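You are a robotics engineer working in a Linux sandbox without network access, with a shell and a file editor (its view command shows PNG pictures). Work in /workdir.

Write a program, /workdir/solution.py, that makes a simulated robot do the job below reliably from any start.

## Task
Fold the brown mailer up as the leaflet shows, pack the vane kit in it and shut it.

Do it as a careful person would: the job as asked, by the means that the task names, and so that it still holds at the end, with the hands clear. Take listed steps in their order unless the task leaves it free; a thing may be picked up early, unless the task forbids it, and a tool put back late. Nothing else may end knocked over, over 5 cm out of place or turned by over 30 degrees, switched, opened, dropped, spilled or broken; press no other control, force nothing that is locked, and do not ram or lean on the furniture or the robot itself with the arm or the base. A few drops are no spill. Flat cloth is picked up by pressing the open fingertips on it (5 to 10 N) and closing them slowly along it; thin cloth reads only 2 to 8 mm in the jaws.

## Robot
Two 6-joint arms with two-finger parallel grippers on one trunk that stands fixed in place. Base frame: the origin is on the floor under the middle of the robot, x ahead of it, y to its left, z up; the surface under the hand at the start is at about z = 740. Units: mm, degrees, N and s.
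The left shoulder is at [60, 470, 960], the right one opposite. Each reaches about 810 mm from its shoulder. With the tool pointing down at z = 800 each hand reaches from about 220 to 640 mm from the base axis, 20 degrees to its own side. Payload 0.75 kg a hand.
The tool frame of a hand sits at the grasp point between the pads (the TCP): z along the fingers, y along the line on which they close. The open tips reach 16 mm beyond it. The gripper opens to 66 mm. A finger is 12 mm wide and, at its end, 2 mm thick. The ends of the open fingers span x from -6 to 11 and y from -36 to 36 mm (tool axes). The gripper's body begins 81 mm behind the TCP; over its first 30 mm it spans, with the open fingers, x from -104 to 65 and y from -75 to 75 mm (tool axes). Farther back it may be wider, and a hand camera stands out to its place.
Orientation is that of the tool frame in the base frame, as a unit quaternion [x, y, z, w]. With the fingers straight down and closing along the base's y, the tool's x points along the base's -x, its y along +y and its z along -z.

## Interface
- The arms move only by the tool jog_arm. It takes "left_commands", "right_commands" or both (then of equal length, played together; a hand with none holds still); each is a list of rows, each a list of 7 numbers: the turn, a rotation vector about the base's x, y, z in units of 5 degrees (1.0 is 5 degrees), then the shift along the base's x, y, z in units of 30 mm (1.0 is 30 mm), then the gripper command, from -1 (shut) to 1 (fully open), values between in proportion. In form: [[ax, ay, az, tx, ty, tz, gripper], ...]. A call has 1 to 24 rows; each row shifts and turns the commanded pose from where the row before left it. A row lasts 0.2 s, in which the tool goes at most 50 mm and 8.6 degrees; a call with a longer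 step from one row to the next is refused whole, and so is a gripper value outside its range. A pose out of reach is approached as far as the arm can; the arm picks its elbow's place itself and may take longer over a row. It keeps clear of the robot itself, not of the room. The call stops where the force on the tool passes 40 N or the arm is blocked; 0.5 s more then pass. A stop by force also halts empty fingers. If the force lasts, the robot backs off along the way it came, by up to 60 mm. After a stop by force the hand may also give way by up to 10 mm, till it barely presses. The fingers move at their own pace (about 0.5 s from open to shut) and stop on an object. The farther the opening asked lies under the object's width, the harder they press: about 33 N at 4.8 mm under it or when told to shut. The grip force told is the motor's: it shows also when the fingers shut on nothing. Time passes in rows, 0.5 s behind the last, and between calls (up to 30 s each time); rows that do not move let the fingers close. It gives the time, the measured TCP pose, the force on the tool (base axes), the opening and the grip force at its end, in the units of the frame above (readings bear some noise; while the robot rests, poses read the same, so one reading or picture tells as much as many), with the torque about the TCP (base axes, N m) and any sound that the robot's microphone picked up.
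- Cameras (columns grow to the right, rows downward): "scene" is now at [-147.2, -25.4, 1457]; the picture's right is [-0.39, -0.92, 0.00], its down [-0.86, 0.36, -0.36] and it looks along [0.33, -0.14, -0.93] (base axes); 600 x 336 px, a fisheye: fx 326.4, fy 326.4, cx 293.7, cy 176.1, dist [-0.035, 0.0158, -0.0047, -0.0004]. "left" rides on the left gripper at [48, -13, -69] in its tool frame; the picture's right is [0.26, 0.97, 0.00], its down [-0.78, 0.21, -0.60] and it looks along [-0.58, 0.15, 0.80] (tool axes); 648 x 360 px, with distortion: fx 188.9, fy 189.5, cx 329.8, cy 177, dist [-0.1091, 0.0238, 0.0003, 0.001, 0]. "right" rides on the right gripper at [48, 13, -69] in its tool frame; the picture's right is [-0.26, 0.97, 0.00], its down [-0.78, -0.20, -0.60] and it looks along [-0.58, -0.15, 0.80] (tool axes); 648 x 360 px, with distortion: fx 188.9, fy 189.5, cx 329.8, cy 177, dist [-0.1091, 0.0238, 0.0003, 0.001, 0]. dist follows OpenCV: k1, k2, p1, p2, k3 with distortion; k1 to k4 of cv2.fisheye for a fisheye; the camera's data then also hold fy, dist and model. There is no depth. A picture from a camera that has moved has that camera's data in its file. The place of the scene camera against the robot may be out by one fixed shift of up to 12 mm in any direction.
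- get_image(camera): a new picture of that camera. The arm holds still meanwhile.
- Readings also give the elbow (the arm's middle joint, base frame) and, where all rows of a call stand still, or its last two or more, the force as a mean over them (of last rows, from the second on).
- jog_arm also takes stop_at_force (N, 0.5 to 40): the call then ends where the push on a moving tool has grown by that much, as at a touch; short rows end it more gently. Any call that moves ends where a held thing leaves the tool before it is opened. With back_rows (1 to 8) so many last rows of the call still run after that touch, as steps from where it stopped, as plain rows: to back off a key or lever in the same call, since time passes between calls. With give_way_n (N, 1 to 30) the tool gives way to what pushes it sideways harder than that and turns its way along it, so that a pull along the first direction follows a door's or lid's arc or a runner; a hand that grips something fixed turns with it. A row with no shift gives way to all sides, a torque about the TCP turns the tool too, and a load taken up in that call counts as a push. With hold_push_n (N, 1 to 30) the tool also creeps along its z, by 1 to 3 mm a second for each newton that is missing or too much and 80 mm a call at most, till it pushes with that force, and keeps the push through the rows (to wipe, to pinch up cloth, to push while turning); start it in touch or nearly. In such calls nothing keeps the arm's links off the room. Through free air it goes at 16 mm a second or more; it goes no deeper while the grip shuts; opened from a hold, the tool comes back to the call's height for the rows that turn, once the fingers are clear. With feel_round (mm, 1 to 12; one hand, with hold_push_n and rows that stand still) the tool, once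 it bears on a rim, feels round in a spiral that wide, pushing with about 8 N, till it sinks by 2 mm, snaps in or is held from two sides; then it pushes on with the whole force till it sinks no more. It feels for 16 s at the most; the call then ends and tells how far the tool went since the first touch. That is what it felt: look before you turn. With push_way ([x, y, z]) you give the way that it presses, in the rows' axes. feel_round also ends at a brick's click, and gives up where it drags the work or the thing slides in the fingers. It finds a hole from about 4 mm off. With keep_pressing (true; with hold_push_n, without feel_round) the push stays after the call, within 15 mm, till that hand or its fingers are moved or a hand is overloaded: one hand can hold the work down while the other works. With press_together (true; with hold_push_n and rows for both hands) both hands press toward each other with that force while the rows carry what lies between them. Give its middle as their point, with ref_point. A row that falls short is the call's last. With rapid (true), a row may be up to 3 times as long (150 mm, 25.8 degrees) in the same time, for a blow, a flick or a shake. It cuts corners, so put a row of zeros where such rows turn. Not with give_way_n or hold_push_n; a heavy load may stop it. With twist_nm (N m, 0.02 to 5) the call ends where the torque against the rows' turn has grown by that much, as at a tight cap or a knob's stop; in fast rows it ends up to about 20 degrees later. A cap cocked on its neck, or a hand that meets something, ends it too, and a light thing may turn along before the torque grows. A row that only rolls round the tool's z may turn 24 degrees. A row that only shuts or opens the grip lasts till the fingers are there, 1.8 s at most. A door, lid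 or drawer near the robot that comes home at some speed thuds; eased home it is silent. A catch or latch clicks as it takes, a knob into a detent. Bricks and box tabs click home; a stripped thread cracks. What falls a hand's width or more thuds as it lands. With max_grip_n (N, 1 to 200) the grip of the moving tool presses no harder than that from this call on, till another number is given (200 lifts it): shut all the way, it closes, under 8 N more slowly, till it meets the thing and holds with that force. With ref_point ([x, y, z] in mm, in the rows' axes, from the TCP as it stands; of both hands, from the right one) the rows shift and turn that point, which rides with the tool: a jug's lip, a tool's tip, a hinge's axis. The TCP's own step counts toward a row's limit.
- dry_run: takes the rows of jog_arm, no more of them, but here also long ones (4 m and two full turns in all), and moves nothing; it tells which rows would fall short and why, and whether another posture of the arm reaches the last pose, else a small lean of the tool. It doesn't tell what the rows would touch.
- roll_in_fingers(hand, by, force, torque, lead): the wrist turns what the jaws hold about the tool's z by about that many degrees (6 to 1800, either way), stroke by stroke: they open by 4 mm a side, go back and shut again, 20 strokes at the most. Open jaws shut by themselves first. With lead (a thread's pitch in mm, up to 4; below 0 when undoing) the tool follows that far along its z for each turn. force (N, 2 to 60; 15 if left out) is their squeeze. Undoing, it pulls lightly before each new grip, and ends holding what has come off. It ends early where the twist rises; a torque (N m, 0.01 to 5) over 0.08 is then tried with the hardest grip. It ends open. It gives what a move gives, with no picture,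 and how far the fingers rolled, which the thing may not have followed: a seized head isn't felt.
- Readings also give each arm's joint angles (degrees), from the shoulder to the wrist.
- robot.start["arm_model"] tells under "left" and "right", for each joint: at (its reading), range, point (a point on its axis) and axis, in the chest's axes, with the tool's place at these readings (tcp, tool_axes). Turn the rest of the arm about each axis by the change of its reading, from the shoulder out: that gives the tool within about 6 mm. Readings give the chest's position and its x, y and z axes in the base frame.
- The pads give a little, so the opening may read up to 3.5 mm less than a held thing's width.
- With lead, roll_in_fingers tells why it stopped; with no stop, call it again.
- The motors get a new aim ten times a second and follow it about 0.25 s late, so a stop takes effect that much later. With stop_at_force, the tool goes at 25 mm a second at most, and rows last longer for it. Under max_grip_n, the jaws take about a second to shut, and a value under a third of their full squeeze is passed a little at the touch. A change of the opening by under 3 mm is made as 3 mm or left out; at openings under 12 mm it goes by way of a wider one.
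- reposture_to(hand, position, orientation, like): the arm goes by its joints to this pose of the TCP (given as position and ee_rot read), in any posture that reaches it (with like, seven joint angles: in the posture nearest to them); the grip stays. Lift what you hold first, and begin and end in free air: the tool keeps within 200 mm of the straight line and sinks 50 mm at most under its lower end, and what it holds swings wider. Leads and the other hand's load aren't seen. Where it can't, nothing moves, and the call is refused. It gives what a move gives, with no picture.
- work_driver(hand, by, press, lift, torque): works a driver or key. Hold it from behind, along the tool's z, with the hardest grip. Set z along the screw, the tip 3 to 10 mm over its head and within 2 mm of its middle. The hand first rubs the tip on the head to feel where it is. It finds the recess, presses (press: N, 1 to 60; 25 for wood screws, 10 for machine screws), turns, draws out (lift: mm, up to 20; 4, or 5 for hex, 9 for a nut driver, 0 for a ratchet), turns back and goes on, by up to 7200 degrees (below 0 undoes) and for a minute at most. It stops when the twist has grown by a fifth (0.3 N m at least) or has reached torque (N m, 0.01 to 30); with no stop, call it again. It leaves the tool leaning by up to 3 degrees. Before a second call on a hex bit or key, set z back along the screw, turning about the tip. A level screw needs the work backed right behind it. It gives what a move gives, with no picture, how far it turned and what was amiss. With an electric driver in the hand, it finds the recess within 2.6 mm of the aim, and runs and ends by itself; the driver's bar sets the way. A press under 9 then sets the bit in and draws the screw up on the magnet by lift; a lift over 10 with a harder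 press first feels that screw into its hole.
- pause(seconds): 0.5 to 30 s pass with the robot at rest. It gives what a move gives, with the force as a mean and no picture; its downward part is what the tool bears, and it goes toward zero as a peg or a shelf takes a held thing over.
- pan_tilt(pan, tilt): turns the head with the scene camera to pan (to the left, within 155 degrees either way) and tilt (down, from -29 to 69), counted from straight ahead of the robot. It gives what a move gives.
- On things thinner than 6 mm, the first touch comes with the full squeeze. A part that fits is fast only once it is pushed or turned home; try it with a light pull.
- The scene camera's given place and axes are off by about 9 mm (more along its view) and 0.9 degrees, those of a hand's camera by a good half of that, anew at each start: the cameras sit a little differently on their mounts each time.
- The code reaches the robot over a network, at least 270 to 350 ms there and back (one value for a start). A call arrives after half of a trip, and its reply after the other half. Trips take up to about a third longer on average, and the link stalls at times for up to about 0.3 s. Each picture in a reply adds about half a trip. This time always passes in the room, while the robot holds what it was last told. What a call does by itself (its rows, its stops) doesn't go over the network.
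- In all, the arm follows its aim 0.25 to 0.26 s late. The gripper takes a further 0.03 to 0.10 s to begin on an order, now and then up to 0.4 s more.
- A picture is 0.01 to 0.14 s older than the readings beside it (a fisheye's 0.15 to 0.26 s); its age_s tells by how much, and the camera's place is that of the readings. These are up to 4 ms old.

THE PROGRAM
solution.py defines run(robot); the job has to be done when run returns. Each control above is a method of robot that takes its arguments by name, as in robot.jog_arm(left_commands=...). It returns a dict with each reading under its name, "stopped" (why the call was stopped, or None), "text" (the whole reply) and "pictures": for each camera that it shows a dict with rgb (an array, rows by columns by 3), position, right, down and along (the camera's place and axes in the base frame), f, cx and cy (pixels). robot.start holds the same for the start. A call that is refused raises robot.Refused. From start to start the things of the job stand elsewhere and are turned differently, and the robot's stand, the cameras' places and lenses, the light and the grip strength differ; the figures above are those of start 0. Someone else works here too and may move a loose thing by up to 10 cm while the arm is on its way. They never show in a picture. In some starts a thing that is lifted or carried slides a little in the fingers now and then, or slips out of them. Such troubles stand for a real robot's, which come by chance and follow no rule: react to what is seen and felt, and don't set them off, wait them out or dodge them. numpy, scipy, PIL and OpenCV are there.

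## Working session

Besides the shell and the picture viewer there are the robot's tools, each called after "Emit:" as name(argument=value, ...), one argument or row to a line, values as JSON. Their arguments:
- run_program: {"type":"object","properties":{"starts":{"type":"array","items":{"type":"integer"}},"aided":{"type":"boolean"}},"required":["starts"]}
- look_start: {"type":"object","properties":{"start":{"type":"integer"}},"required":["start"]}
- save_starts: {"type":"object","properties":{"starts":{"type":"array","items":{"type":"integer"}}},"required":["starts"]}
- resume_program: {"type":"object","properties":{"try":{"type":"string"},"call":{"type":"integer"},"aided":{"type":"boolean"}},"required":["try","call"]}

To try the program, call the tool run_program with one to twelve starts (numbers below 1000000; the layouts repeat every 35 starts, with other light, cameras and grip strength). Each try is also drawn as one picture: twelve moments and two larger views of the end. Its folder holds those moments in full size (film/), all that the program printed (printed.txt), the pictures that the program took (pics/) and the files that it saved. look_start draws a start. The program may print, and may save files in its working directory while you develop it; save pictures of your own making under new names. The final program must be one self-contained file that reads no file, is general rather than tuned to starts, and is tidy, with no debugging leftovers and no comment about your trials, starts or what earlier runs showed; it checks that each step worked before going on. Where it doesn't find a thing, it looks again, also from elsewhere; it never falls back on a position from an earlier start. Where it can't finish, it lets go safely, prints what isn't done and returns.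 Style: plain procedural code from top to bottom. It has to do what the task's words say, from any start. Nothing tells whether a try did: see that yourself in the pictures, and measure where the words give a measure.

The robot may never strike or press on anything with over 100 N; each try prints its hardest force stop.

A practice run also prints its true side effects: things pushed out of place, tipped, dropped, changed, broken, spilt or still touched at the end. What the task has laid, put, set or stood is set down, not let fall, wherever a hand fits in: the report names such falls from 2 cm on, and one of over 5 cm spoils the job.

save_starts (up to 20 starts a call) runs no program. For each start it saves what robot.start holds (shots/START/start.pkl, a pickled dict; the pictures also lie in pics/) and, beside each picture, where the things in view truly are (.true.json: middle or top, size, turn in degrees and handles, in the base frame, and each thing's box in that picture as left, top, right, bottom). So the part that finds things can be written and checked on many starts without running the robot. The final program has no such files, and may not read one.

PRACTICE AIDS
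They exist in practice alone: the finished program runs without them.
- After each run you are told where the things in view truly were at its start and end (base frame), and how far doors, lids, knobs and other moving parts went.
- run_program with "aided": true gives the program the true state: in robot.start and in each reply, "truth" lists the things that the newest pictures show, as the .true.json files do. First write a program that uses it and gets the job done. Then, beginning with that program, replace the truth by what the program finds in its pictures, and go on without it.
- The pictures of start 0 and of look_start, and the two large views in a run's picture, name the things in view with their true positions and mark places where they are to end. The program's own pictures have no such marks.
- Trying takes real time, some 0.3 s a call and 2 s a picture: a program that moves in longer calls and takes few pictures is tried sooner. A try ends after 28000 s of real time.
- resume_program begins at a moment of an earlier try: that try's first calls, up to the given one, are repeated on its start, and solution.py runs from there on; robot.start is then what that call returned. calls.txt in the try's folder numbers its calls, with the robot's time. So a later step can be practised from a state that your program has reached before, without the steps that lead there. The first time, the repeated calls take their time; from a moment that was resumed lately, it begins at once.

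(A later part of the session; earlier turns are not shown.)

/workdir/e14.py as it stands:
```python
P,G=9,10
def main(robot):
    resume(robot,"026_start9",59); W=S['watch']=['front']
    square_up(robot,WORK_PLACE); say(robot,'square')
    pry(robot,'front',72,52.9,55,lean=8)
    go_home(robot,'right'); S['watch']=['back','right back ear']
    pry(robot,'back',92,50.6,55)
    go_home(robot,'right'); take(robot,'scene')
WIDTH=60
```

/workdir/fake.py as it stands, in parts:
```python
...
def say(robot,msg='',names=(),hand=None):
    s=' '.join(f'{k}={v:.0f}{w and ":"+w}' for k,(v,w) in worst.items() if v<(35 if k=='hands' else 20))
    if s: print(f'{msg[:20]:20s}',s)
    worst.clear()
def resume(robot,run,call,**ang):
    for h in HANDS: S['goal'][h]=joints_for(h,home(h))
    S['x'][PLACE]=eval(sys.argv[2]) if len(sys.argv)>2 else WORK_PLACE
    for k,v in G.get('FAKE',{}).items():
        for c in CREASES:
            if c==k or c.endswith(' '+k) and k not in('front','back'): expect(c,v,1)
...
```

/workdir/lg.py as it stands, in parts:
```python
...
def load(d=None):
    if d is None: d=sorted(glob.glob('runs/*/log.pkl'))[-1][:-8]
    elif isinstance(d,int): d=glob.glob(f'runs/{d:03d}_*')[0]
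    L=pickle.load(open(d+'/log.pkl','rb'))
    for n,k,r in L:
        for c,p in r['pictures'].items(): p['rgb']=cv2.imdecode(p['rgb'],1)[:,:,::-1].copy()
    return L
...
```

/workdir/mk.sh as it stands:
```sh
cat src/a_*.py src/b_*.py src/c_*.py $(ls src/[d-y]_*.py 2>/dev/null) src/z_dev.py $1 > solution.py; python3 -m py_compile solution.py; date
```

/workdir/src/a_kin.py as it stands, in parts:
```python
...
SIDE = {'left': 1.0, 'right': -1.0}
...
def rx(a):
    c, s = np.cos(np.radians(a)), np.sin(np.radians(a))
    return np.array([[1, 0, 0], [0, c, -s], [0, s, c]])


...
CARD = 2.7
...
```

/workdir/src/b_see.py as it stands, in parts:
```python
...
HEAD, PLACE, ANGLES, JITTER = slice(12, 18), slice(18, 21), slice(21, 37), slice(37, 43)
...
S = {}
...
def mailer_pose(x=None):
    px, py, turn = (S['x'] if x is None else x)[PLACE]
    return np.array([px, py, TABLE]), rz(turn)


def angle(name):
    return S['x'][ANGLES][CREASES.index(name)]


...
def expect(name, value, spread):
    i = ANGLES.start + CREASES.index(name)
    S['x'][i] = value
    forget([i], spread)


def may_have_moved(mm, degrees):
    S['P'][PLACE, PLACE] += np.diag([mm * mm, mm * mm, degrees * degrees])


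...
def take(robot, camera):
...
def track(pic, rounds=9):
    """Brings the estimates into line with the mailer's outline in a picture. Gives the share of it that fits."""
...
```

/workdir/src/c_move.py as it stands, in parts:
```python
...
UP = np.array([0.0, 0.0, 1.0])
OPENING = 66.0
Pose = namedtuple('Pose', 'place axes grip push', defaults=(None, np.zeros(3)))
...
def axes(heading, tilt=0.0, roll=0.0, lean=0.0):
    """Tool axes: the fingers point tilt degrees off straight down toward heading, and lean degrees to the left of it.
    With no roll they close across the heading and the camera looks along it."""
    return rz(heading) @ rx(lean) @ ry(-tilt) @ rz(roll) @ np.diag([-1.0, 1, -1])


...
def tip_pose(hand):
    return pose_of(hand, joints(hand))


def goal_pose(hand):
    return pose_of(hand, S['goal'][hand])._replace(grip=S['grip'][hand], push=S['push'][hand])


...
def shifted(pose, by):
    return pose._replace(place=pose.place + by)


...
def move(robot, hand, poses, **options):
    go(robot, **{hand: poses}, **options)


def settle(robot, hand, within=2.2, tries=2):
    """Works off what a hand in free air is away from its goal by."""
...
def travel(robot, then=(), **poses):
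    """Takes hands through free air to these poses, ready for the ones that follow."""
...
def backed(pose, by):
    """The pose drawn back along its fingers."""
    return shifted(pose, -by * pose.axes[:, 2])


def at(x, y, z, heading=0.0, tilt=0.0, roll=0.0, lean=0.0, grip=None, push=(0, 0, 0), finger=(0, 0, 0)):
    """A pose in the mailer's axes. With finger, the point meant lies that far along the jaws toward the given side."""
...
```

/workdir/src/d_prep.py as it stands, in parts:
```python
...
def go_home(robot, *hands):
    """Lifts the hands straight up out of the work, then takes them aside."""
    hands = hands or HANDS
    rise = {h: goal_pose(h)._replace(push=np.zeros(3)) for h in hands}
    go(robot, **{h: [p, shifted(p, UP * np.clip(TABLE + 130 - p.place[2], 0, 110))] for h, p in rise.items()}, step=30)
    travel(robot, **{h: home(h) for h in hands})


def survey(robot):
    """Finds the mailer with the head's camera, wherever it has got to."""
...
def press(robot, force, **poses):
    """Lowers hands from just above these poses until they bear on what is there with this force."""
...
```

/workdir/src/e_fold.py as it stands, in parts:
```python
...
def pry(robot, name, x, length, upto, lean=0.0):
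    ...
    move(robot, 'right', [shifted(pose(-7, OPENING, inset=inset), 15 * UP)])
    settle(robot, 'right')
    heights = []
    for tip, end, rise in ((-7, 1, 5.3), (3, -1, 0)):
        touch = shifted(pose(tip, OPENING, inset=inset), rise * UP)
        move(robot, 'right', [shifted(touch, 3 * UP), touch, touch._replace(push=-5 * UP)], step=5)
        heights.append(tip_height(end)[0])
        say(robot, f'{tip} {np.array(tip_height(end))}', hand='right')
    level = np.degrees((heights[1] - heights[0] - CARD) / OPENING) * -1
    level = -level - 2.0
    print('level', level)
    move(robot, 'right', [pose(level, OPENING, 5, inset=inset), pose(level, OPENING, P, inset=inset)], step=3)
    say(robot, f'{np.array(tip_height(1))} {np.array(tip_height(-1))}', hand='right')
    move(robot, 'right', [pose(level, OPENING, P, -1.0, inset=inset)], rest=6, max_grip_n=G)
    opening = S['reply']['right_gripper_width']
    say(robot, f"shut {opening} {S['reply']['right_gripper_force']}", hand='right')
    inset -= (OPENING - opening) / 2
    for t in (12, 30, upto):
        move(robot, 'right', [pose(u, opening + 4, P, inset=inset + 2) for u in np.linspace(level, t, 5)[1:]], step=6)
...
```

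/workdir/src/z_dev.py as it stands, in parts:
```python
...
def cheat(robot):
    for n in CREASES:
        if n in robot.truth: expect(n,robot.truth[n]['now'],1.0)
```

```bash
cd /workdir && python3 - <<'E'
s=open('src/e_fold.py').read()
s=s.replace("""    level = np.degrees((heights[1] - heights[0] - CARD) / OPENING) * -1
    level = -level - 2.0
""","""    level = -2.0 - np.degrees((heights[1] - heights[0] - CARD) / OPENING)
""")
open('src/e_fold.py','w').write(s)
E
sed -i 's/lean=8/lean=12/' e14.py; python3 fake.py e14.py; sh mk.sh e14.py
```

```text
55 60 0.1            r.joint=19:[ 40  64  56  43  98 -53]
off                  r.joint=17:[ 39  64  53  43 100 -52]
-7 [740.  -7.]       r.joint=14:[ 37  59  44  44 112 -44]
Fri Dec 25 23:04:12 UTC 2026
```

Emit:
resume_program(
  try="026_start9",
  call=59,
  aided=true,
)

```text
start 9: the program ran to its end; ended at 210 s after 47 calls; force stops 0; side effects: vk box right side is still touched; picture: runs/033_start9/film.png
truly, at the start (base frame, mm): brown mailer middle [349.0, 27.0, 741.0], turned -67.0 degrees; vane kit middle [481.0, -197.0, 753.0], turned -141.0 degrees; brown mailer inside top [352.0, 29.0, 743.0], turned -67.0 degrees; brown mailer right front ear middle [319.0, -102.0, 741.0], turned to -0.0 degrees (shut 90.0, open 0.0); brown mailer left outer wall middle [304.0, 133.0, 741.0], turned to -0.0 degrees (shut 90.0, open 0.0); brown mailer left wall top middle [292.0, 160.0, 741.0], turned to 0.0 degrees (shut 90.0, open 0.0); brown mailer left back ear middle [378.0, 156.0, 741.0], turned to 0.0 degrees (shut 90.0, open 0.0); brown mailer left inner wall middle [281.0, 187.0, 741.0], turned to 0.0 degrees (shut 90.0, open 0.0); brown mailer right wall top middle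 [405.0, -106.0, 741.0], turned to 0.0 degrees (shut 90.0, open 0.0); brown mailer right inner wall middle [416.0, -133.0, 741.0], turned to 0.0 degrees (shut 90.0, open 0.0); brown mailer right outer wall middle [393.0, -79.0, 741.0], turned to -0.0 degrees (shut 90.0, open 0.0); brown mailer left front ear middle [235.0, 96.0, 741.0], turned to -0.0 degrees (shut 90.0, open 0.0); brown mailer back wall middle [422.0, 58.0, 741.0], turned to -0.0 degrees (shut 90.0, open 0.0); brown mailer front wall middle [276.0, -4.0, 741.0], turned to 0.0 degrees (shut 90.0, open 0.0); brown mailer left lid wing middle [456.0, 177.0, 741.0], turned to 0.0 degrees (shut 90.0, open 0.0); brown mailer right back ear middle [462.0, -42.0, 741.0], turned to 0.0 degrees (shut 90.0, open 0.0)
truly, at the end (base frame, mm): brown mailer middle [383.0, -212.0, 1005.0], turned -144.0 degrees; vane kit middle [476.0, -335.0, 753.0], turned -155.0 degrees; brown mailer inside top [385.0, -214.0, 1002.0], turned -144.0 degrees; brown mailer right back ear middle [319.0, -305.0, 936.0], turned to 0.9 degrees (shut 90.0, open 0.0); brown mailer right outer wall middle [289.0, -278.0, 1002.0], turned to -4.7 degrees (shut 90.0, open 0.0); brown mailer right wall top middle [264.0, -294.0, 1000.0], turned to 0.3 degrees (shut 90.0, open 0.0); brown mailer right inner wall middle [239.0, -309.0, 999.0], turned to 0.1 degrees (shut 90.0, open 0.0); brown mailer back wall middle [407.0, -242.0, 936.0], turned to 0.0 degrees (shut 90.0, open 0.0); brown mailer right front ear middle [277.0, -252.0, 1074.0], turned to 0.0 degrees (shut 90.0, open 0.0); brown mailer right lid wing middle [353.0, -329.0, 866.0], turned to 0.0 degrees (shut 90.0, open 0.0); brown mailer front wall middle [364.0, -188.0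, 1077.0], turned to 19.2 degrees (shut 90.0, open 0.0); brown mailer lid middle [430.0, -272.0, 869.0], turned to 0.2 degrees (shut 90.0, open 0.0); brown mailer left back ear middle [493.0, -178.0, 939.0], turned to 0.0 degrees (shut 90.0, open 0.0); brown mailer tuck flap middle [452.0, -300.0, 804.0], turned to -0.2 degrees (shut 90.0, open 0.0); brown mailer left outer wall middle [476.0, -144.0, 1007.0], turned to -0.0 degrees (shut 90.0, open 0.0); brown mailer left lid wing middle [508.0, -216.0, 870.0], turned to 0.0 degrees (shut 90.0, open 0.0)
truly, parts that move: brown mailer right front ear turns from 90 (shut) to 0 (open) degrees: -0 at the start, -0 to -0 on the way, 0 at the end; brown mailer left outer wall turns from 90 (shut) to 0 (open) degrees: -0 at the start, -0 to 0.2 on the way, -0 at the end; brown mailer left wall top turns from 90 (shut) to 0 (open) degrees: 0 at the start, -0.2 to 0 on the way, -0.1 at the end; brown mailer left back ear turns from 90 (shut) to 0 (open) degrees: 0 at the start, 0 to 0 on the way, 0 at the end; brown mailer left inner wall turns from 90 (shut) to 0 (open) degrees: 0 at the start, 0 to 0.2 on the way, 0.1 at the end; brown mailer right wall top turns from 90 (shut) to 0 (open) degrees: 0 at the start, -0.1 to 0.3 on the way, 0.3 at the end; brown mailer right inner wall turns from 90 (shut) to 0 (open) degrees: 0 at the start, 0 to 0.1 on the way, 0.1 at the end; brown mailer right outer wall turns from 90 (shut) to 0 (open) degrees: -0 at the start, -5.7 to 0.7 on the way, -4.7 at the end
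[60] off [55.8  1.4  0.2]  M322,-2,-90,0
[69] off [40.1 -1.2  5.3]  M337,1,-95,0
[77] off [ 5.9 -0.8  2. ]  M372,1,-92,0
[77] square  M372,1,-92,0
[81] -7 [742.5  -7.2]  M372,1,-92,0 tip[ 71.1 -79.2   6.6] lag[-0.9 -0.5  2.6] F[-0.9, -2.0, 21.7]
[82] 3 [744.9   2.9]  M372,2,-92,0 tip[ 71.2 -77.    6.6] lag[-0.8  1.9  2.2] F[-4.3, -4.6, 12.2]
level -1.7798754203065992
[83] [742.4  -2.4] [745.2  -2.4]  M372,2,-92,0 tip[ 71.7 -77.4   3.8] lag[-0.3  1.5  2.1] F[4.4, 4.4, 9.2]
[84] shut 50.8 8.7  M371,1,-92,0 tip[ 72.1 -81.7   3.7] lag[ 0.1 -2.7  2. ] F[-0.1, 2.2, 6.8]
[85] 12 50.8 8.2 front=14 M370,1,-92,0 tip[ 72.1 -80.4  10.2] lag[ 0.1 -2.1  1.8] F[-3.9, -4.2, 17.4]
[86] 30 49.7 10.1 front=32 M371,1,-92,0 tip[ 71.3 -77.   18.3] lag[-0.7 -1.7  1.9] F[-4.6, -1.8, 17.4]
[87] 55 49.3 9.2 front=57 M371,1,-92,0 tip[ 70.9 -67.8  27. ] lag[-1.1 -0.5  1.8] F[-3.4, -1.8, 15.6]
[89] off front=19 M378,1,-91,0 tip[ 84.8 -27.3  73.8] lag[ 2.4 -0.1 -9.4] F[-0.5, 0.7, -2.0]
[95] -7 [741.   -6.7]  M378,1,-91,0 tip[90.6 79.3  4.9] lag[-1.4  1.8  0.9] F[-0.4, 0.3, 16.7]
[96] 3 [743.8   2.9]  M378,1,-91,0 tip[92.  77.3  5.5] lag[ 0.  -0.5  1.1] F[-1.9, -0.9, 18.5]
level -2.1288261867094964
[97] [741.   -2.3] [743.6  -2.3]  M378,1,-91,0 tip[91.8 77.3  2.3] lag[-0.2 -0.4  0.8] F[-3.6, -4.4, 16.9]
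[98] shut 59.5 8.2  M380,1,-91,0 tip[91.5 77.6  2.3] lag[-0.5 -0.1  0.8] F[-2.9, -3.8, 17.7]
[99] 12 46.9 0.3 back=0 right back ear=1 M381,1,-90,0 tip[91.6 71.6  8.5] lag[-0.4 -5.5 -0.8] F[-0.7, 2.5, 12.4]
[100] 30 0.0 2.2 back=0 right back ear=1 M386,-2,-88,0 tip[95.  65.6  6.7] lag[  3.   -7.9 -11.9] F[1.5, 3.2, -0.6]
[101] 55 0.0 2.6 back=-1 right back ear=1 M386,-2,-88,1 tip[99.1 59.4 12.8] lag[  7.1  -4.8 -15.9] F[0.7, 0.1, 6.1]
[103] off back=0 right back ear=1 M333,6,-87,9 tip[91.1 19.8 83.2] lag[-0.9 -3.5 -4.2] F[2.0, 3.1, -4.3]
```

```bash
cd /workdir && cat > tr.py <<'E'
import pickle,sys,glob
L=pickle.load(open(glob.glob(f'/workdir/runs/{int(sys.argv[1]):03d}_*')[0]+'/log.pkl','rb'))
a,b=int(sys.argv[2]),int(sys.argv[3]); names=sys.argv[4].split(',')
for n,k,d in L:
    if a<=d.get('n',0)<=b and 'truth' in d:
        T={t['name'].replace('brown mailer ','').replace('wall top','top').replace(' wall','').replace('lid wing','wing').replace(' flap',''):t for t in d['truth']}
        print(d['n'],n,d.get('time_s'),{x:T[x]['now'] for x in names if x in T},d.get('left_gripper_width'),d.get('right_gripper_width'),d.get('left_ft_force'),d.get('right_ft_force'),[l for l in d['text'].splitlines() if 'sound' in l or 'click' in l])
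E
python3 tr.py 33 86 92 front; grep -h "front=" runs/0[012]*/printed.txt | cut -c1-110 | awk 'NR%1==0' | grep -v "front=-\?0 " | tail -40
```

```text
86 jog_arm 157.0 {'front': 32.3} 65.8 49.7 [1.2, -0.3, -0.7] [-4.6, -1.8, 17.4] []
87 jog_arm 159.5 {'front': 57.1} 65.8 49.3 [-0.2, -0.4, 0.4] [-3.4, -1.8, 15.6] []
88 jog_arm 161.6 {'front': 18.7} 65.8 63.3 [-0.2, -0.8, -0.9] [-5.5, -3.8, 14.0] []
89 jog_arm 163.7 {'front': 18.8} 65.8 65.8 [1.5, -1.8, 0.3] [-0.5, 0.7, -2.0] []
90 jog_arm 165.4 {'front': 18.8} 65.8 65.8 [1.2, -0.5, 0.1] [0.8, 0.0, -2.4] []
91 jog_arm 169.9 {'front': 18.8} 65.8 65.8 [1.0, 0.2, 0.2] [3.1, 2.2, 1.7] []
92 jog_arm 172.8 {'front': 18.8} 65.8 65.8 [1.1, -1.1, -0.4] [-4.6, -4.6, -0.5] []
[24] 3 front=1 M[353.0, 23.0, 741.0],-67,0 tip[ 50.4 -71.4   6.2] lag[ 5.4  1.3 -1.4] F[-5.0, -0.2, -2.0]
[25] 7 front=2 M[353.0, 23.0, 741.0],-67,0 tip[ 50.3 -71.3   6.6] lag[ 5.3  0.9 -5. ] F[-3.8, -1.9, -4.8]
[26] 12 front=5 M[353.0, 23.0, 741.0],-67,0 tip[ 50.2 -71.4   9.4] lag[ 5.2 -0.2 -7.2] F[-4.0, -1.1, -4.2]
[27] 19 front=1 M[353.0, 23.0, 741.0],-67,0 tip[ 52.3 -61.4  22.6] lag[ 7.3  7.4 -1. ] F[-0.1, -0.7, -2.6]
[29] off front=1 M[353.0, 23.0, 741.0],-67,0
[42] --- tilt 25 F 5 right front ear=-0 front=1 M[354.0, 23.0, 741.0],-67,0 tip[  73.6 -105.4   65.1] lag[-36.
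[43] push right front ear=-0 front=1 M[354.0, 23.0, 741.0],-67,0 tip[  59.9 -106.    54.6] lag[-42.6 -33.   40
[44] 3 right front ear=-0 front=1 M[354.0, 23.0, 741.0],-67,0 tip[  59.7 -105.2   57.7] lag[-42.8 -32.2  40.8]
[45] 7 right front ear=-0 front=1 M[354.0, 23.0, 741.0],-67,0 tip[  58.5 -103.9   61.3] lag[-43.5 -30.9  40.4]
[46] 12 right front ear=-0 front=1 M[354.0, 23.0, 741.0],-67,0 tip[  56.7 -104.3   66.5] lag[-44.3 -31.3  40.5
[47] 19 right front ear=-0 front=1 M[354.0, 23.0, 741.0],-67,0 tip[  54.5 -103.7   72.1] lag[-44.  -30.7  39.1
[49] off right front ear=-0 front=1 M[354.0, 23.0, 741.0],-67,0
[25] up front=1 M[351.0, 26.0, 747.0],-67,6 tip[ 25.6 -70.1  18.9] lag[  5.6  -9.9 -18. ] F[-10.8, -5.1, -3.5]
[27] off front=1 M[350.0, 26.0, 742.0],-67,0
[28] 5s front=1 M[350.0, 26.0, 742.0],-67,0
[20] --- roll 90 w=66.1 A[  46.3 -111.5   14.3] B[ 45.1 -45.5  15.5] T[-0.11, 0.01, -0.01] F[1.1, 1.2, 2.2] fr
[35] down w=65.5 A[  61.9 -108.8    0.4] B[ 62.2 -43.4   3. ] T[0.01, -0.73, -0.13] F[-0.6, -0.2, 24.3] front=
[38] 4 w=58.4 A[  61.9 -106.8    8.8] B[ 61.8 -48.6   3.4] T[0.22, -0.65, -0.04] F[-0.6, -3.7, 16.1] front=9 M
[39] 12 w=58.1 A[  61.8 -105.1   16.8] B[ 61.7 -48.6   3.3] T[0.12, -0.53, -0.04] F[-0.9, -2.1, 16.3] front=18
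[40] 22 w=43.8 A[ 62.5 -95.5  21.2] B[ 62.5 -55.3   3.9] T[0.15, -0.25, 0.05] F[2.5, 2.2, 14.0] front=6 M343,2
[41] 32 w=18.5 A[ 64.3 -83.7  14.9] B[ 64.8 -68.3   4.6] T[0.03, 0.06, -0.02] F[0.5, -0.7, 7.1] front=6 M335,2
[43] off front=6 M333,20,-68,0
[44] 5s front=6 M333,20,-68,0
```

View /workdir/runs/033_start9/film.png

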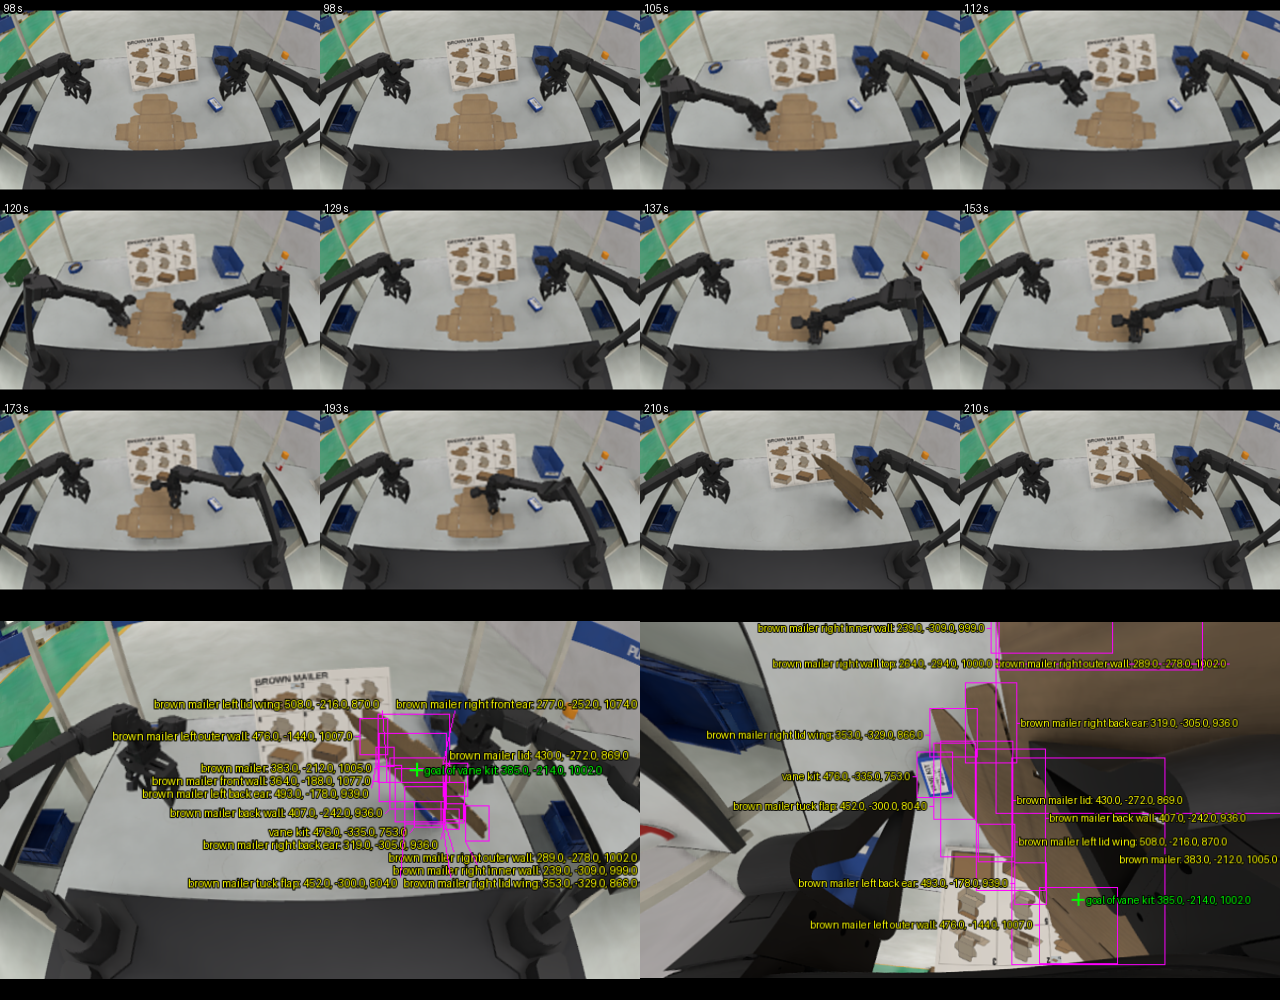

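```bash
cd /workdir && cat > src/e_fold.py <<'E'


# ---------------------------------------------------------------- folding the front and the back

SPRING_BACK = 31.0


def grip_for(opening):
    return opening / OPENING * 2 - 1


def inward(hand):
    """The heading of a hand that reaches in from its own side of the mailer."""
    return 90.0 - 90.0 * SIDE[hand]


def lift_off(robot, hand, back=60, rise=30):
    """Takes the push off a hand and draws it away."""
    pose = goal_pose(hand)._replace(push=np.zeros(3))
    move(robot, hand, [pose, backed(pose, 15)], step=12)
    move(robot, hand, [shifted(backed(pose, back), rise * UP)])


def wall_grasp(hand, name, x, radius, turn, tilt, grip=-1.0, push=0.0, rise=0.0):
    """A pose with the front or back wall between the fingers; the base may rise from the back crease."""
    side = 1 if name == 'back' else -1
    origin, frame = mailer_pose()
    wall = rx(side * (turn - 90) - rise)
    point = [-SIDE[hand] * x, 52.5, CARD / 2] + rx(-rise) @ [0, 52.5 * (side - 1), 0] + wall @ [0, 0, radius]
    return Pose(origin + frame @ point, frame @ wall @ axes(inward(hand), tilt), grip, -push * UP)


def pry_front(robot):
    """Raises the front wall off the table. One fingertip bears on the crease, the other pinches the wall's edge
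    against it and takes it up by friction while the hand tips over. Tells whether the wall is still held."""
    def pose(tip, opening=OPENING, force=0.0, grip=None):
        origin, frame = mailer_pose()
        inner = np.array([62, -52.5 + (opening - 53) / 2, CARD])
        return Pose(origin + frame @ (inner - rx(-tip)[:, 1] * opening / 2), frame @ rx(-tip) @ axes(180, 12), grip, -force * UP)

    travel(robot, then=[pose(0), pose(55)], right=shifted(pose(0, grip=1.0), 60 * UP))
    may_have_moved(3, 1)
    track(take(robot, 'right'))
    move(robot, 'right', [shifted(pose(-7), 15 * UP)])
    settle(robot, 'right')
    lowest = []
    for tip, rise in ((-7, 5.3), (3, 0)):
        touch = shifted(pose(tip), rise * UP)
        move(robot, 'right', [shifted(touch, 3 * UP), touch, touch._replace(push=-5 * UP)], step=5)
        now = tip_pose('right')
        lowest.append(now.place[2] - abs(now.axes[2, 1]) * OPENING / 2)
    level = -1.6 - np.degrees((lowest[1] - lowest[0] - CARD) / OPENING)
    move(robot, 'right', [pose(level, force=6), pose(level, force=6)], step=3)
    say(robot, f'level {level:.1f} {np.array(lowest)}', hand='right')
    move(robot, 'right', [pose(level, force=6, grip=grip_for(42))], rest=6, max_grip_n=12)
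    say(robot, f"shut {S['reply']['right_gripper_width']} {S['reply']['right_gripper_force']}", hand='right')
    if not 47 < S['reply']['right_gripper_width'] < 55:
        return False
    move(robot, 'right', [pose(tip, 55, 9) for tip in np.linspace(level, 55, 10)], step=7)
    say(robot, f"up {S['reply']['right_gripper_width']} {S['reply']['right_gripper_force']}", S['watch'], hand='right')
    return S['reply']['right_gripper_width'] > 45


def raise_walls(robot):
    """The left hand takes the front wall over. It tips the base up while the right hand holds the back wall down,
    which bends the back crease; then it folds the front wall."""
    def front(turn, grip=-1.0, push=0.0, rise=0.0):
        return wall_grasp('left', 'front', 60, 22, turn, 42, grip, push, rise)

    up = [front(62 - 0.35 * rise, push=2, rise=rise) for rise in np.linspace(0, 76, 8)]
    over = [front(turn, push=4) for turn in np.linspace(62, 90 + SPRING_BACK, 7)]
    expect('front', 57, 3)
    travel(robot, then=up + over, left=backed(front(62, 0.3), 70))
    move(robot, 'left', [front(62, 0.3)], step=15)
    say(robot, 'round', S['watch'], hand='left')
    move(robot, 'left', [front(62)], rest=3)
    say(robot, f"shut {S['reply']['left_gripper_width']}", S['watch'], hand='left')
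    move(robot, 'right', [goal_pose('right')._replace(push=np.zeros(3), grip=grip_for(58))], rest=2, max_grip_n=200)
    lift_off(robot, 'right', 40, 50)
    holder = at(55, 70, CARD + 2, 180, 35, -90, 30, grip=-1.0)
    travel(robot, then=[holder], right=shifted(holder, 60 * UP))
    press(robot, 18, right=holder)
    say(robot, 'held', S['watch'], hand='right')
    S['lying'] = 'back'
    expect('back', 76, 3)
    move(robot, 'left', up, step=12)
    say(robot, 'up', S['watch'], hand='left')
    move(robot, 'left', up[:3:-1], step=15)
    lift_off(robot, 'right', 30, 30)
    go_home(robot, 'right')
    S['lying'] = 'base'
    expect('back', 72 - SPRING_BACK, 6)
    move(robot, 'left', up[3::-1], step=15)
    say(robot, 'down', S['watch'], hand='left')
    move(robot, 'left', over, step=10)
    say(robot, 'over', S['watch'], hand='left')
    expect('front', 86, 6)
    move(robot, 'left', [front(88, push=2), front(88), front(88, -0.2)], step=10, rest=2)
    say(robot, 'open', S['watch'], hand='left')
    lift_off(robot, 'left')
    may_have_moved(6, 3)


def bend_wall(robot, name, degrees):
    """Takes the front or back wall by its right ear and turns it about its crease, with the base against the table."""
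    def grasp(turn, grip=-1.0, push=0.0):
        return wall_grasp('right', name, 95, 20, turn, 43, grip, push)

    first = np.clip(angle(name), 60, 90)
    travel(robot, then=[grasp(first), grasp(degrees)], right=shifted(backed(grasp(first, 0.6), 70), 20 * UP))
    may_have_moved(2, 1)
    print(track(take(robot, 'right')))
    move(robot, 'right', [backed(grasp(first, 0.6), 60), grasp(first, 0.6)], step=15)
    say(robot, 'round', S['watch'], hand='right')
    move(robot, 'right', [grasp(first)], rest=3)
    say(robot, f"shut {S['reply']['right_gripper_width']}", S['watch'], hand='right')
    move(robot, 'right', [grasp(t, push=4) for t in np.linspace(first, degrees, 6)], step=8)
    say(robot, f'bent {degrees}', S['watch'], hand='right')
    last = degrees - SPRING_BACK - 2
    expect(name, last, 6)
    move(robot, 'right', [grasp(last, push=2), grasp(last), grasp(last, -0.3)], step=8, rest=2)
    lift_off(robot, 'right', 70, 10)
    say(robot, 'left', S['watch'], hand='right')
E
cat > e14.py <<'E'
WIDTH=50
def main(robot):
    resume(robot,"033_start9",77); W=S['watch']=['front','back','lid']
    if not pry_front(robot): return
    raise_walls(robot)
    go_home(robot); take(robot,'scene'); cheat(robot); survey(robot); say(robot,f"{S['x'][PLACE]} {angle('front'):.1f} {angle('back'):.1f} {angle('lid'):.1f}",['front','back','lid'])
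    if angle('back')<30: return
    S['watch']=['back','right back ear']
    bend_wall(robot,'back',122); go_home(robot,'right')
    take(robot,'scene'); cheat(robot); survey(robot); say(robot,f"{S['x'][PLACE]} {angle('front'):.1f} {angle('back'):.1f} {angle('lid'):.1f}",['front','back','lid'])
E
python3 fake.py e14.py; sh mk.sh e14.py
```

```text
up 50 0.1            r.joint=14:[ 41  65  54  43  98 -52] r.table=17:rail
   reposture left [-55.  18. 138.  13. -26.  32.]
round                l.chest=-4:rail
shut 50              l.chest=11:rail
held                 r.joint=12:[ 40  66  50  43 101 -50] r.table=17:rail
up                   l.chest=11:rail
down                 l.chest=11:rail r.joint=18:[31 64 54 47 73 22] r.box=8:cam/right front ear
over                 l.chest=11:rail
   reposture left [-31.  -6. 111.   0.  75.  -1.]
   reposture right [  21.   48.   73. -128.  -76.  101.]
round                r.box=18:rail/right wing
shut 50              r.box=18:rail/right wing
bent 122             r.box=18:rail/right wing
left                 r.box=17:d405/right wing
   reposture right [ 31.  -6. 111.   0.  75.   1.]
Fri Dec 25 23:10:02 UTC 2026
```

```bash
cd /workdir && sed -i "s/left=backed(front(62, 0.3), 70))/left=backed(front(68, 0.5), 55))/; s/move(robot, 'left', \[front(62, 0.3)\], step=15)/move(robot, 'left', [front(62, 0.5)], step=15)/" src/e_fold.py; python3 fake.py e14.py | head -5; sh mk.sh e14.py
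```

```text
up 50 0.1            r.joint=14:[ 41  65  54  43  98 -52] r.table=17:rail
   reposture left [-52.  21. 133.  31. -22.  13.]
round                l.chest=10:rail
shut 50              l.chest=11:rail
held                 r.joint=12:[ 40  66  50  43 101 -50] r.table=17:rail
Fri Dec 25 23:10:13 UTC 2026
```

Emit:
resume_program(
  try="033_start9",
  call=77,
  aided=true,
)

```text
start 9: the program ran to its end; ended at 149 s after 7 calls; force stops 0; side effects: vk box front is still touched; picture: runs/034_start9/film.png
truly, at the start (base frame, mm): brown mailer middle [349.0, 27.0, 741.0], turned -67.0 degrees; vane kit middle [481.0, -197.0, 753.0], turned -141.0 degrees; brown mailer inside top [352.0, 29.0, 743.0], turned -67.0 degrees; brown mailer right front ear middle [319.0, -102.0, 741.0], turned to -0.0 degrees (shut 90.0, open 0.0); brown mailer left outer wall middle [304.0, 133.0, 741.0], turned to -0.0 degrees (shut 90.0, open 0.0); brown mailer left wall top middle [292.0, 160.0, 741.0], turned to 0.0 degrees (shut 90.0, open 0.0); brown mailer left back ear middle [378.0, 156.0, 741.0], turned to 0.0 degrees (shut 90.0, open 0.0); brown mailer left inner wall middle [281.0, 187.0, 741.0], turned to 0.0 degrees (shut 90.0, open 0.0); brown mailer right wall top middle [405.0, -106.0, 741.0], turned to 0.0 degrees (shut 90.0, open 0.0); brown mailer right inner wall middle [416.0, -133.0, 741.0], turned to 0.0 degrees (shut 90.0, open 0.0); brown mailer right outer wall middle [393.0, -79.0, 741.0], turned to -0.0 degrees (shut 90.0, open 0.0); brown mailer left front ear middle [235.0, 96.0, 741.0], turned to -0.0 degrees (shut 90.0, open 0.0); brown mailer back wall middle [422.0, 58.0, 741.0], turned to -0.0 degrees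 (shut 90.0, open 0.0); brown mailer front wall middle [276.0, -4.0, 741.0], turned to 0.0 degrees (shut 90.0, open 0.0); brown mailer left lid wing middle [456.0, 177.0, 741.0], turned to 0.0 degrees (shut 90.0, open 0.0); brown mailer right back ear middle [462.0, -42.0, 741.0], turned to 0.0 degrees (shut 90.0, open 0.0)
truly, at the end (base frame, mm): brown mailer middle [372.0, 1.0, 742.0], turned -92.0 degrees; vane kit middle [476.0, -335.0, 753.0], turned -155.0 degrees; brown mailer right front ear middle [290.0, -104.0, 742.0], turned to 0.0 degrees (shut 90.0, open 0.0); brown mailer front wall middle [294.0, 4.0, 742.0], turned to 0.9 degrees (shut 90.0, open 0.0); brown mailer right outer wall middle [368.0, -114.0, 742.0], turned to 0.1 degrees (shut 90.0, open 0.0); brown mailer right wall top middle [367.0, -144.0, 742.0], turned to -0.1 degrees (shut 90.0, open 0.0); brown mailer right inner wall middle [365.0, -173.0, 742.0], turned to 0.1 degrees (shut 90.0, open 0.0); brown mailer right back ear middle [446.0, -110.0, 742.0], turned to 0.0 degrees (shut 90.0, open 0.0); brown mailer left front ear middle [299.0, 111.0, 742.0], turned to 0.0 degrees (shut 90.0, open 0.0); brown mailer back wall middle [451.0, -2.0, 742.0], turned to -0.0 degrees (shut 90.0, open 0.0); brown mailer left outer wall middle [377.0, 116.0, 742.0], turned to 0.1 degrees (shut 90.0, open 0.0); brown mailer left wall top middle [378.0, 146.0, 742.0], turned to -0.1 degrees (shut 90.0, open 0.0); brown mailer left back ear middle [454.0, 105.0, 742.0], turned to 0.0 degrees (shut 90.0, open 0.0); brown mailer right lid wing middle [526.0, -101.0, 742.0], turned to 0.0 degrees (shut 90.0, open 0.0); brown mailer lid middle [529.0, -5.0, 742.0], turned to 0.0 degrees (shut 90.0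, open 0.0); brown mailer left inner wall middle [379.0, 175.0, 742.0], turned to 0.1 degrees (shut 90.0, open 0.0)
truly, parts that move: brown mailer right front ear turns from 90 (shut) to 0 (open) degrees: -0 at the start, -0 to -0 on the way, 0 at the end; brown mailer left outer wall turns from 90 (shut) to 0 (open) degrees: -0 at the start, -0 to 0.1 on the way, 0.1 at the end; brown mailer left wall top turns from 90 (shut) to 0 (open) degrees: 0 at the start, -0.2 to 0 on the way, -0.1 at the end; brown mailer left back ear turns from 90 (shut) to 0 (open) degrees: 0 at the start, 0 to 0 on the way, 0 at the end; brown mailer left inner wall turns from 90 (shut) to 0 (open) degrees: 0 at the start, 0 to 0.2 on the way, 0.1 at the end; brown mailer right wall top turns from 90 (shut) to 0 (open) degrees: 0 at the start, -0.1 to 0 on the way, -0.1 at the end; brown mailer right inner wall turns from 90 (shut) to 0 (open) degrees: 0 at the start, 0 to 0.1 on the way, 0.1 at the end; brown mailer right outer wall turns from 90 (shut) to 0 (open) degrees: -0 at the start, -0 to 0.1 on the way, 0.1 at the end
[83] level -1.9 [742.  745.1]  M372,1,-92,0 tip[ 61.4 -77.6   3.5] lag[-0.6  1.4  1.9] F[4.2, 5.3, 6.2]
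[84] shut 44.1 6.5  M372,1,-92,0 tip[ 61.3 -83.3   4.2] lag[-0.7 -4.4  2.6] F[-2.4, 0.2, 5.6]
```

```bash
cd /workdir && python3 - <<'E'
s=open('src/e_fold.py').read()
s=s.replace("[pose(level, force=6), pose(level, force=6)], step=3)","[pose(level, force=5), pose(level, force=11)], step=3)")
s=s.replace("[pose(level, force=6, grip=grip_for(42))], rest=6, max_grip_n=12)","[pose(level, force=11, grip=grip_for(42))], rest=6, max_grip_n=9)")
s=s.replace("""    if not 47 < S['reply']['right_gripper_width'] < 55:
        return False
    move(robot, 'right', [pose(tip, 55, 9) for tip in np.linspace(level, 55, 10)], step=7)
""","""    move(robot, 'right', [pose(level + 0.8, 60, 11)], rest=4)
    say(robot, f"shut {S['reply']['right_gripper_width']} {S['reply']['right_gripper_force']}", hand='right')
    move(robot, 'right', [pose(tip, 55, 10) for tip in np.linspace(level + 3, 55, 10)], step=7)
""")
open('src/e_fold.py','w').write(s)
E
sh mk.sh e14.py
```

```text
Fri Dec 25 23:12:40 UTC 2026
```

Emit:
resume_program(
  try="033_start9",
  call=77,
  aided=true,
)

```text
start 9: the program ran to its end; ended at 214 s after 35 calls; force stops 0; side effects: none; picture: runs/035_start9/film.png
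truly, at the start (base frame, mm): brown mailer middle [349.0, 27.0, 741.0], turned -67.0 degrees; vane kit middle [481.0, -197.0, 753.0], turned -141.0 degrees; brown mailer inside top [352.0, 29.0, 743.0], turned -67.0 degrees; brown mailer right front ear middle [319.0, -102.0, 741.0], turned to -0.0 degrees (shut 90.0, open 0.0); brown mailer left outer wall middle [304.0, 133.0, 741.0], turned to -0.0 degrees (shut 90.0, open 0.0); brown mailer left wall top middle [292.0, 160.0, 741.0], turned to 0.0 degrees (shut 90.0, open 0.0); brown mailer left back ear middle [378.0, 156.0, 741.0], turned to 0.0 degrees (shut 90.0, open 0.0); brown mailer left inner wall middle [281.0, 187.0, 741.0], turned to 0.0 degrees (shut 90.0, open 0.0); brown mailer right wall top middle [405.0, -106.0, 741.0], turned to 0.0 degrees (shut 90.0, open 0.0); brown mailer right inner wall middle [416.0, -133.0, 741.0], turned to 0.0 degrees (shut 90.0, open 0.0); brown mailer right outer wall middle [393.0, -79.0, 741.0], turned to -0.0 degrees (shut 90.0, open 0.0); brown mailer left front ear middle [235.0, 96.0, 741.0], turned to -0.0 degrees (shut 90.0, open 0.0); brown mailer back wall middle [422.0, 58.0, 741.0], turned to -0.0 degrees (shut 90.0, open 0.0); brown mailer front wall middle [276.0, -4.0, 741.0], turned to 0.0 degrees (shut 90.0, open 0.0); brown mailer left lid wing middle [456.0, 177.0, 741.0], turned to 0.0 degrees (shut 90.0, open 0.0); brown mailer right back ear middle [462.0, -42.0, 741.0], turned to 0.0 degrees (shut 90.0, open 0.0)
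truly, at the end (base frame, mm): brown mailer middle [375.0, -2.0, 741.0], turned -93.0 degrees; vane kit middle [476.0, -335.0, 753.0], turned -155.0 degrees; brown mailer inside top [379.0, -3.0, 743.0], turned -93.0 degrees; brown mailer left inner wall middle [383.0, 172.0, 743.0], turned to 0.1 degrees (shut 90.0, open 0.0); brown mailer right inner wall middle [367.0, -176.0, 742.0], turned to 0.1 degrees (shut 90.0, open 0.0); brown mailer left wall top middle [382.0, 142.0, 742.0], turned to -0.1 degrees (shut 90.0, open 0.0); brown mailer left front ear middle [316.0, 108.0, 764.0], turned to 0.0 degrees (shut 90.0, open 0.0); brown mailer right wall top middle [368.0, -147.0, 742.0], turned to -0.1 degrees (shut 90.0, open 0.0); brown mailer right front ear middle [306.0, -107.0, 764.0], turned to 0.1 degrees (shut 90.0, open 0.0); brown mailer left outer wall middle [380.0, 112.0, 742.0], turned to 0.7 degrees (shut 90.0, open 0.0); brown mailer right outer wall middle [370.0, -117.0, 742.0], turned to 0.4 degrees (shut 90.0, open 0.0); brown mailer right back ear middle [445.0, -113.0, 754.0], turned to 0.3 degrees (shut 90.0, open 0.0); brown mailer left back ear middle [454.0, 102.0, 753.0], turned to 0.2 degrees (shut 90.0, open 0.0); brown mailer right lid wing middle [515.0, -105.0, 791.0], turned to 0.5 degrees (shut 90.0, open 0.0); brown mailer left lid wing middle [524.0, 87.0, 791.0], turned to 0.1 degrees (shut 90.0, open 0.0); brown mailer front wall middle [310.0, 1.0, 765.0], turned to 62.1 degrees (shut 90.0, open 0.0)
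truly, parts that move: brown mailer right front ear turns from 90 (shut) to 0 (open) degrees: -0 at the start, -0 to 0.1 on the way, 0.1 at the end; brown mailer left outer wall turns from 90 (shut) to 0 (open) degrees: -0 at the start, -0 to 0.8 on the way, 0.7 at the end; brown mailer left wall top turns from 90 (shut) to 0 (open) degrees: 0 at the start, -0.1 to 0 on the way, -0.1 at the end; brown mailer left back ear turns from 90 (shut) to 0 (open) degrees: 0 at the start, 0 to 0.2 on the way, 0.2 at the end; brown mailer left inner wall turns from 90 (shut) to 0 (open) degrees: 0 at the start, 0 to 0.1 on the way, 0.1 at the end; brown mailer right wall top turns from 90 (shut) to 0 (open) degrees: 0 at the start, -0.1 to 0 on the way, -0.1 at the end; brown mailer right inner wall turns from 90 (shut) to 0 (open) degrees: 0 at the start, 0 to 0.1 on the way, 0.1 at the end; brown mailer right outer wall turns from 90 (shut) to 0 (open) degrees: -0 at the start, -0 to 2.5 on the way, 0.4 at the end
[83] level -1.8 [742.1 745.1]  M372,1,-92,0 tip[ 61.9 -78.1   3.5] lag[-0.1  0.9  1.9] F[3.7, 4.0, 11.3]
[84] shut 58.4 5.5  M370,1,-92,0 tip[ 62.9 -78.3   3.7] lag[0.9 0.7 2.1] F[2.8, 2.9, 9.1]
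[85] shut 56.7 6.4  M370,1,-91,0 tip[ 63.3 -79.2   4.2] lag[ 1.3 -0.2  2.1] F[-2.2, -2.8, 12.0]
[86] up 49.7 6.0 front=57 back=-0 lid=-0 M370,1,-92,0 tip[ 61.8 -67.6  26.7] lag[-0.2 -0.3  1.4] F[-5.0, -3.1, 19.0]
[89] round front=57 back=-0 lid=-0 M370,1,-92,0 tip[-60.3 -63.9  20.1] lag[-0.3 -1.1 -0.7] F[-1.3, 2.1, 2.3]
[90] shut 2.4 front=57 back=-0 lid=-0 M371,0,-92,0 tip[-59.1 -62.8  19.4] lag[ 0.9  0.1 -1.4] F[-0.9, 3.6, 3.2]
[96] held front=60 back=0 lid=0 M373,0,-91,0 tip[55.1 72.1  7.5] lag[0.1 2.1 2.8] F[-7.9, -8.0, 19.7]
[97] up front=39 back=74 lid=0 M412,2,-91,74 tip[-64.8  31.9 120.3] lag[-4.8 -3.2 -3.4] F[-7.7, 8.8, 5.4]
[103] down front=61 back=28 lid=-0 M368,-2,-92,0 tip[-59.3 -63.5  19.4] lag[ 0.7 -0.6 -1.4] F[1.3, -1.8, 3.5]
[104] over front=121 back=28 lid=-0 M371,-2,-91,0 tip[-59.8 -46.1  18.8] lag[ 0.2 -4.9 -1.4] F[-4.6, 3.4, 8.9]
[105] open front=64 back=28 lid=-0 M375,-3,-92,2 tip[-60.2 -55.3  20.5] lag[-0.2 -2.  -2.9] F[2.5, -2.4, -3.7]
[112] [374.9  -2.3 -93.1] 60.4 28.3 -0.1 front=62 back=28 lid=-0 M375,-2,-93,0
```

```bash
cd /workdir && python3 - <<'E'
s=open('src/e_fold.py').read()
s=s.replace("""    say(robot, 'up', S['watch'], hand='left')
""","""    say(robot, 'up', S['watch'], hand='left')
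    S['reply'] = robot.pause(seconds=8)
    say(robot, 'up', S['watch'], hand='left')
""")
s=s.replace("""    say(robot, 'over', S['watch'], hand='left')
""","""    say(robot, 'over', S['watch'], hand='left')
    for _ in range(3):
        S['reply'] = robot.pause(seconds=4)
        say(robot, f"over {S['reply']['left_torque']}", S['watch'], hand='left')
""")
s=s.replace("""    say(robot, f'bent {degrees}', S['watch'], hand='right')
""","""    S['reply'] = robot.pause(seconds=10)
    say(robot, f'bent {degrees}', S['watch'], hand='right')
""")
open('src/e_fold.py','w').write(s)
E
sed -i 's/<30: return/<25: return/' e14.py; sh mk.sh e14.py
```

```text
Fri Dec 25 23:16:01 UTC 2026
```

Emit:
resume_program(
  try="033_start9",
  call=77,
  aided=true,
)

```text
start 9: the program ran to its end; ended at 175 s after 17 calls; force stops 0; side effects: vk box is still touched; vk box front is still touched; vk box left front ear is still touched; vk box right back ear is still touched; vk box right side is still touched; picture: runs/036_start9/film.png
truly, at the start (base frame, mm): brown mailer middle [349.0, 27.0, 741.0], turned -67.0 degrees; vane kit middle [481.0, -197.0, 753.0], turned -141.0 degrees; brown mailer inside top [352.0, 29.0, 743.0], turned -67.0 degrees; brown mailer right front ear middle [319.0, -102.0, 741.0], turned to -0.0 degrees (shut 90.0, open 0.0); brown mailer left outer wall middle [304.0, 133.0, 741.0], turned to -0.0 degrees (shut 90.0, open 0.0); brown mailer left wall top middle [292.0, 160.0, 741.0], turned to 0.0 degrees (shut 90.0, open 0.0); brown mailer left back ear middle [378.0, 156.0, 741.0], turned to 0.0 degrees (shut 90.0, open 0.0); brown mailer left inner wall middle [281.0, 187.0, 741.0], turned to 0.0 degrees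 (shut 90.0, open 0.0); brown mailer right wall top middle [405.0, -106.0, 741.0], turned to 0.0 degrees (shut 90.0, open 0.0); brown mailer right inner wall middle [416.0, -133.0, 741.0], turned to 0.0 degrees (shut 90.0, open 0.0); brown mailer right outer wall middle [393.0, -79.0, 741.0], turned to -0.0 degrees (shut 90.0, open 0.0); brown mailer left front ear middle [235.0, 96.0, 741.0], turned to -0.0 degrees (shut 90.0, open 0.0); brown mailer back wall middle [422.0, 58.0, 741.0], turned to -0.0 degrees (shut 90.0, open 0.0); brown mailer front wall middle [276.0, -4.0, 741.0], turned to 0.0 degrees (shut 90.0, open 0.0); brown mailer left lid wing middle [456.0, 177.0, 741.0], turned to 0.0 degrees (shut 90.0, open 0.0); brown mailer right back ear middle [462.0, -42.0, 741.0], turned to 0.0 degrees (shut 90.0, open 0.0)
truly, at the end (base frame, mm): brown mailer middle [391.0, -6.0, 770.0], turned -87.0 degrees; vane kit middle [476.0, -335.0, 753.0], turned -155.0 degrees; brown mailer inside top [395.0, -5.0, 771.0], turned -87.0 degrees; brown mailer left front ear middle [321.0, 102.0, 776.0], turned to 2.4 degrees (shut 90.0, open 0.0); brown mailer right front ear middle [330.0, -110.0, 816.0], turned to 0.0 degrees (shut 90.0, open 0.0); brown mailer right outer wall middle [396.0, -119.0, 786.0], turned to -12.5 degrees (shut 90.0, open 0.0); brown mailer front wall middle [324.0, -4.0, 796.0], turned to 52.9 degrees (shut 90.0, open 0.0); brown mailer right wall top middle [397.0, -149.0, 785.0], turned to -0.1 degrees (shut 90.0, open 0.0); brown mailer left outer wall middle [385.0, 107.0, 750.0], turned to 2.7 degrees (shut 90.0, open 0.0); brown mailer left wall top middle [384.0, 137.0, 746.0], turned to 5.8 degrees (shut 90.0, open 0.0); brown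 mailer right inner wall middle [398.0, -178.0, 785.0], turned to 0.1 degrees (shut 90.0, open 0.0); brown mailer left inner wall middle [383.0, 166.0, 746.0], turned to 2.2 degrees (shut 90.0, open 0.0); brown mailer back wall middle [470.0, -3.0, 765.0], turned to 3.1 degrees (shut 90.0, open 0.0); brown mailer left back ear middle [463.0, 103.0, 746.0], turned to 2.3 degrees (shut 90.0, open 0.0); brown mailer lid middle [547.0, 1.0, 765.0], turned to 2.6 degrees (shut 90.0, open 0.0); brown mailer left lid wing middle [543.0, 95.0, 747.0], turned to 1.3 degrees (shut 90.0, open 0.0)
truly, parts that move: brown mailer right front ear turns from 90 (shut) to 0 (open) degrees: -0 at the start, -0 to -0 on the way, 0 at the end; brown mailer left outer wall turns from 90 (shut) to 0 (open) degrees: -0 at the start, -0 to 2.7 on the way, 2.7 at the end; brown mailer left wall top turns from 90 (shut) to 0 (open) degrees: 0 at the start, -0.1 to 5.8 on the way, 5.8 at the end; brown mailer left back ear turns from 90 (shut) to 0 (open) degrees: 0 at the start, 0 to 2.3 on the way, 2.3 at the end; brown mailer left inner wall turns from 90 (shut) to 0 (open) degrees: 0 at the start, 0 to 2.7 on the way, 2.2 at the end; brown mailer right wall top turns from 90 (shut) to 0 (open) degrees: 0 at the start, -0.1 to 0 on the way, -0.1 at the end; brown mailer right inner wall turns from 90 (shut) to 0 (open) degrees: 0 at the start, 0 to 0.1 on the way, 0.1 at the end; brown mailer right outer wall turns from 90 (shut) to 0 (open) degrees: -0 at the start, -12.8 to 0.1 on the way, -12.5 at the end
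[83] level -1.9 [742.1 745.1]  M372,1,-92,0 tip[ 61.7 -77.9   3.4] lag[-0.3  1.1  1.8] F[5.2, 5.8, 9.2]
[84] shut 58.4 5.7  M369,0,-91,0 tip[ 62.8 -78.    3.6] lag[0.8 0.9 2. ] F[2.6, 2.9, 9.1]
[85] shut 56.3 8.8  M369,0,-91,0 tip[ 63.2 -79.1   4.2] lag[ 1.2 -0.1  2.1] F[-2.5, -4.6, 13.1]
[86] up 50.8 10.3 front=57 back=-0 lid=0 M369,0,-91,0 tip[ 61.6 -67.8  26.2] lag[-0.4 -0.5  0.9] F[-5.3, -3.1, 18.6]
[89] round front=57 back=-0 lid=0 M369,0,-92,0 tip[-60.3 -64.   20.3] lag[-0.3 -1.2 -0.5] F[-0.3, 2.1, 2.5]
[90] shut 2.4 front=57 back=-0 lid=0 M370,0,-92,0 tip[-59.2 -64.   19.5] lag[ 0.8 -1.2 -1.3] F[-3.1, 5.9, 2.9]
TROUBLE stopped in row 5 (right hand): the held thing left the tool; the commanded pose is now the measured one
```

```bash
cd /workdir && python3 tr.py 36 89 96 "front,right outer,back"; tail -8 runs/036_start9/calls.txt; ls runs/036_start9/film | tail -3
```

```text
89 jog_arm 165.4 {'front': 57.2, 'right outer': 0.1, 'back': -0.0} 49.3 50.8 [-0.3, 2.1, 2.5] [-3.9, -2.0, 18.0] []
90 jog_arm 167.5 {'front': 57.3, 'right outer': 0.1, 'back': -0.0} 2.4 50.8 [-3.1, 5.9, 2.9] [-3.0, -2.1, 16.8] []
91 jog_arm 169.4 {'front': 59.7, 'right outer': 0.1, 'back': 0.0} 2.1 56.3 [-2.0, 5.9, 3.7] [-3.9, -2.4, 10.0] []
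92 jog_arm 171.1 {'front': 59.2, 'right outer': 0.1, 'back': 0.6} 2.1 57.4 [3.0, -3.0, 2.3] [-10.0, -2.2, 1.6] []
93 jog_arm 172.8 {'front': 57.6, 'right outer': 0.1, 'back': -0.4} 3.1 58.4 [3.1, -5.1, 9.0] [-1.1, 9.3, -13.6] []
94 jog_arm 175.1 {'front': 52.9, 'right outer': -12.8, 'back': 3.0} 2.8 0.0 [0.4, 0.7, 3.9] [-4.1, -0.9, 1.3] []
87 162.2 s reposture_to
88 163.5 s jog_arm
89 165.4 s jog_arm
90 167.5 s jog_arm
91 169.4 s jog_arm
92 171.1 s jog_arm
93 172.8 s jog_arm
94 175.1 s jog_arm
09_171s.png
10_171s.png
11_175s.png
```

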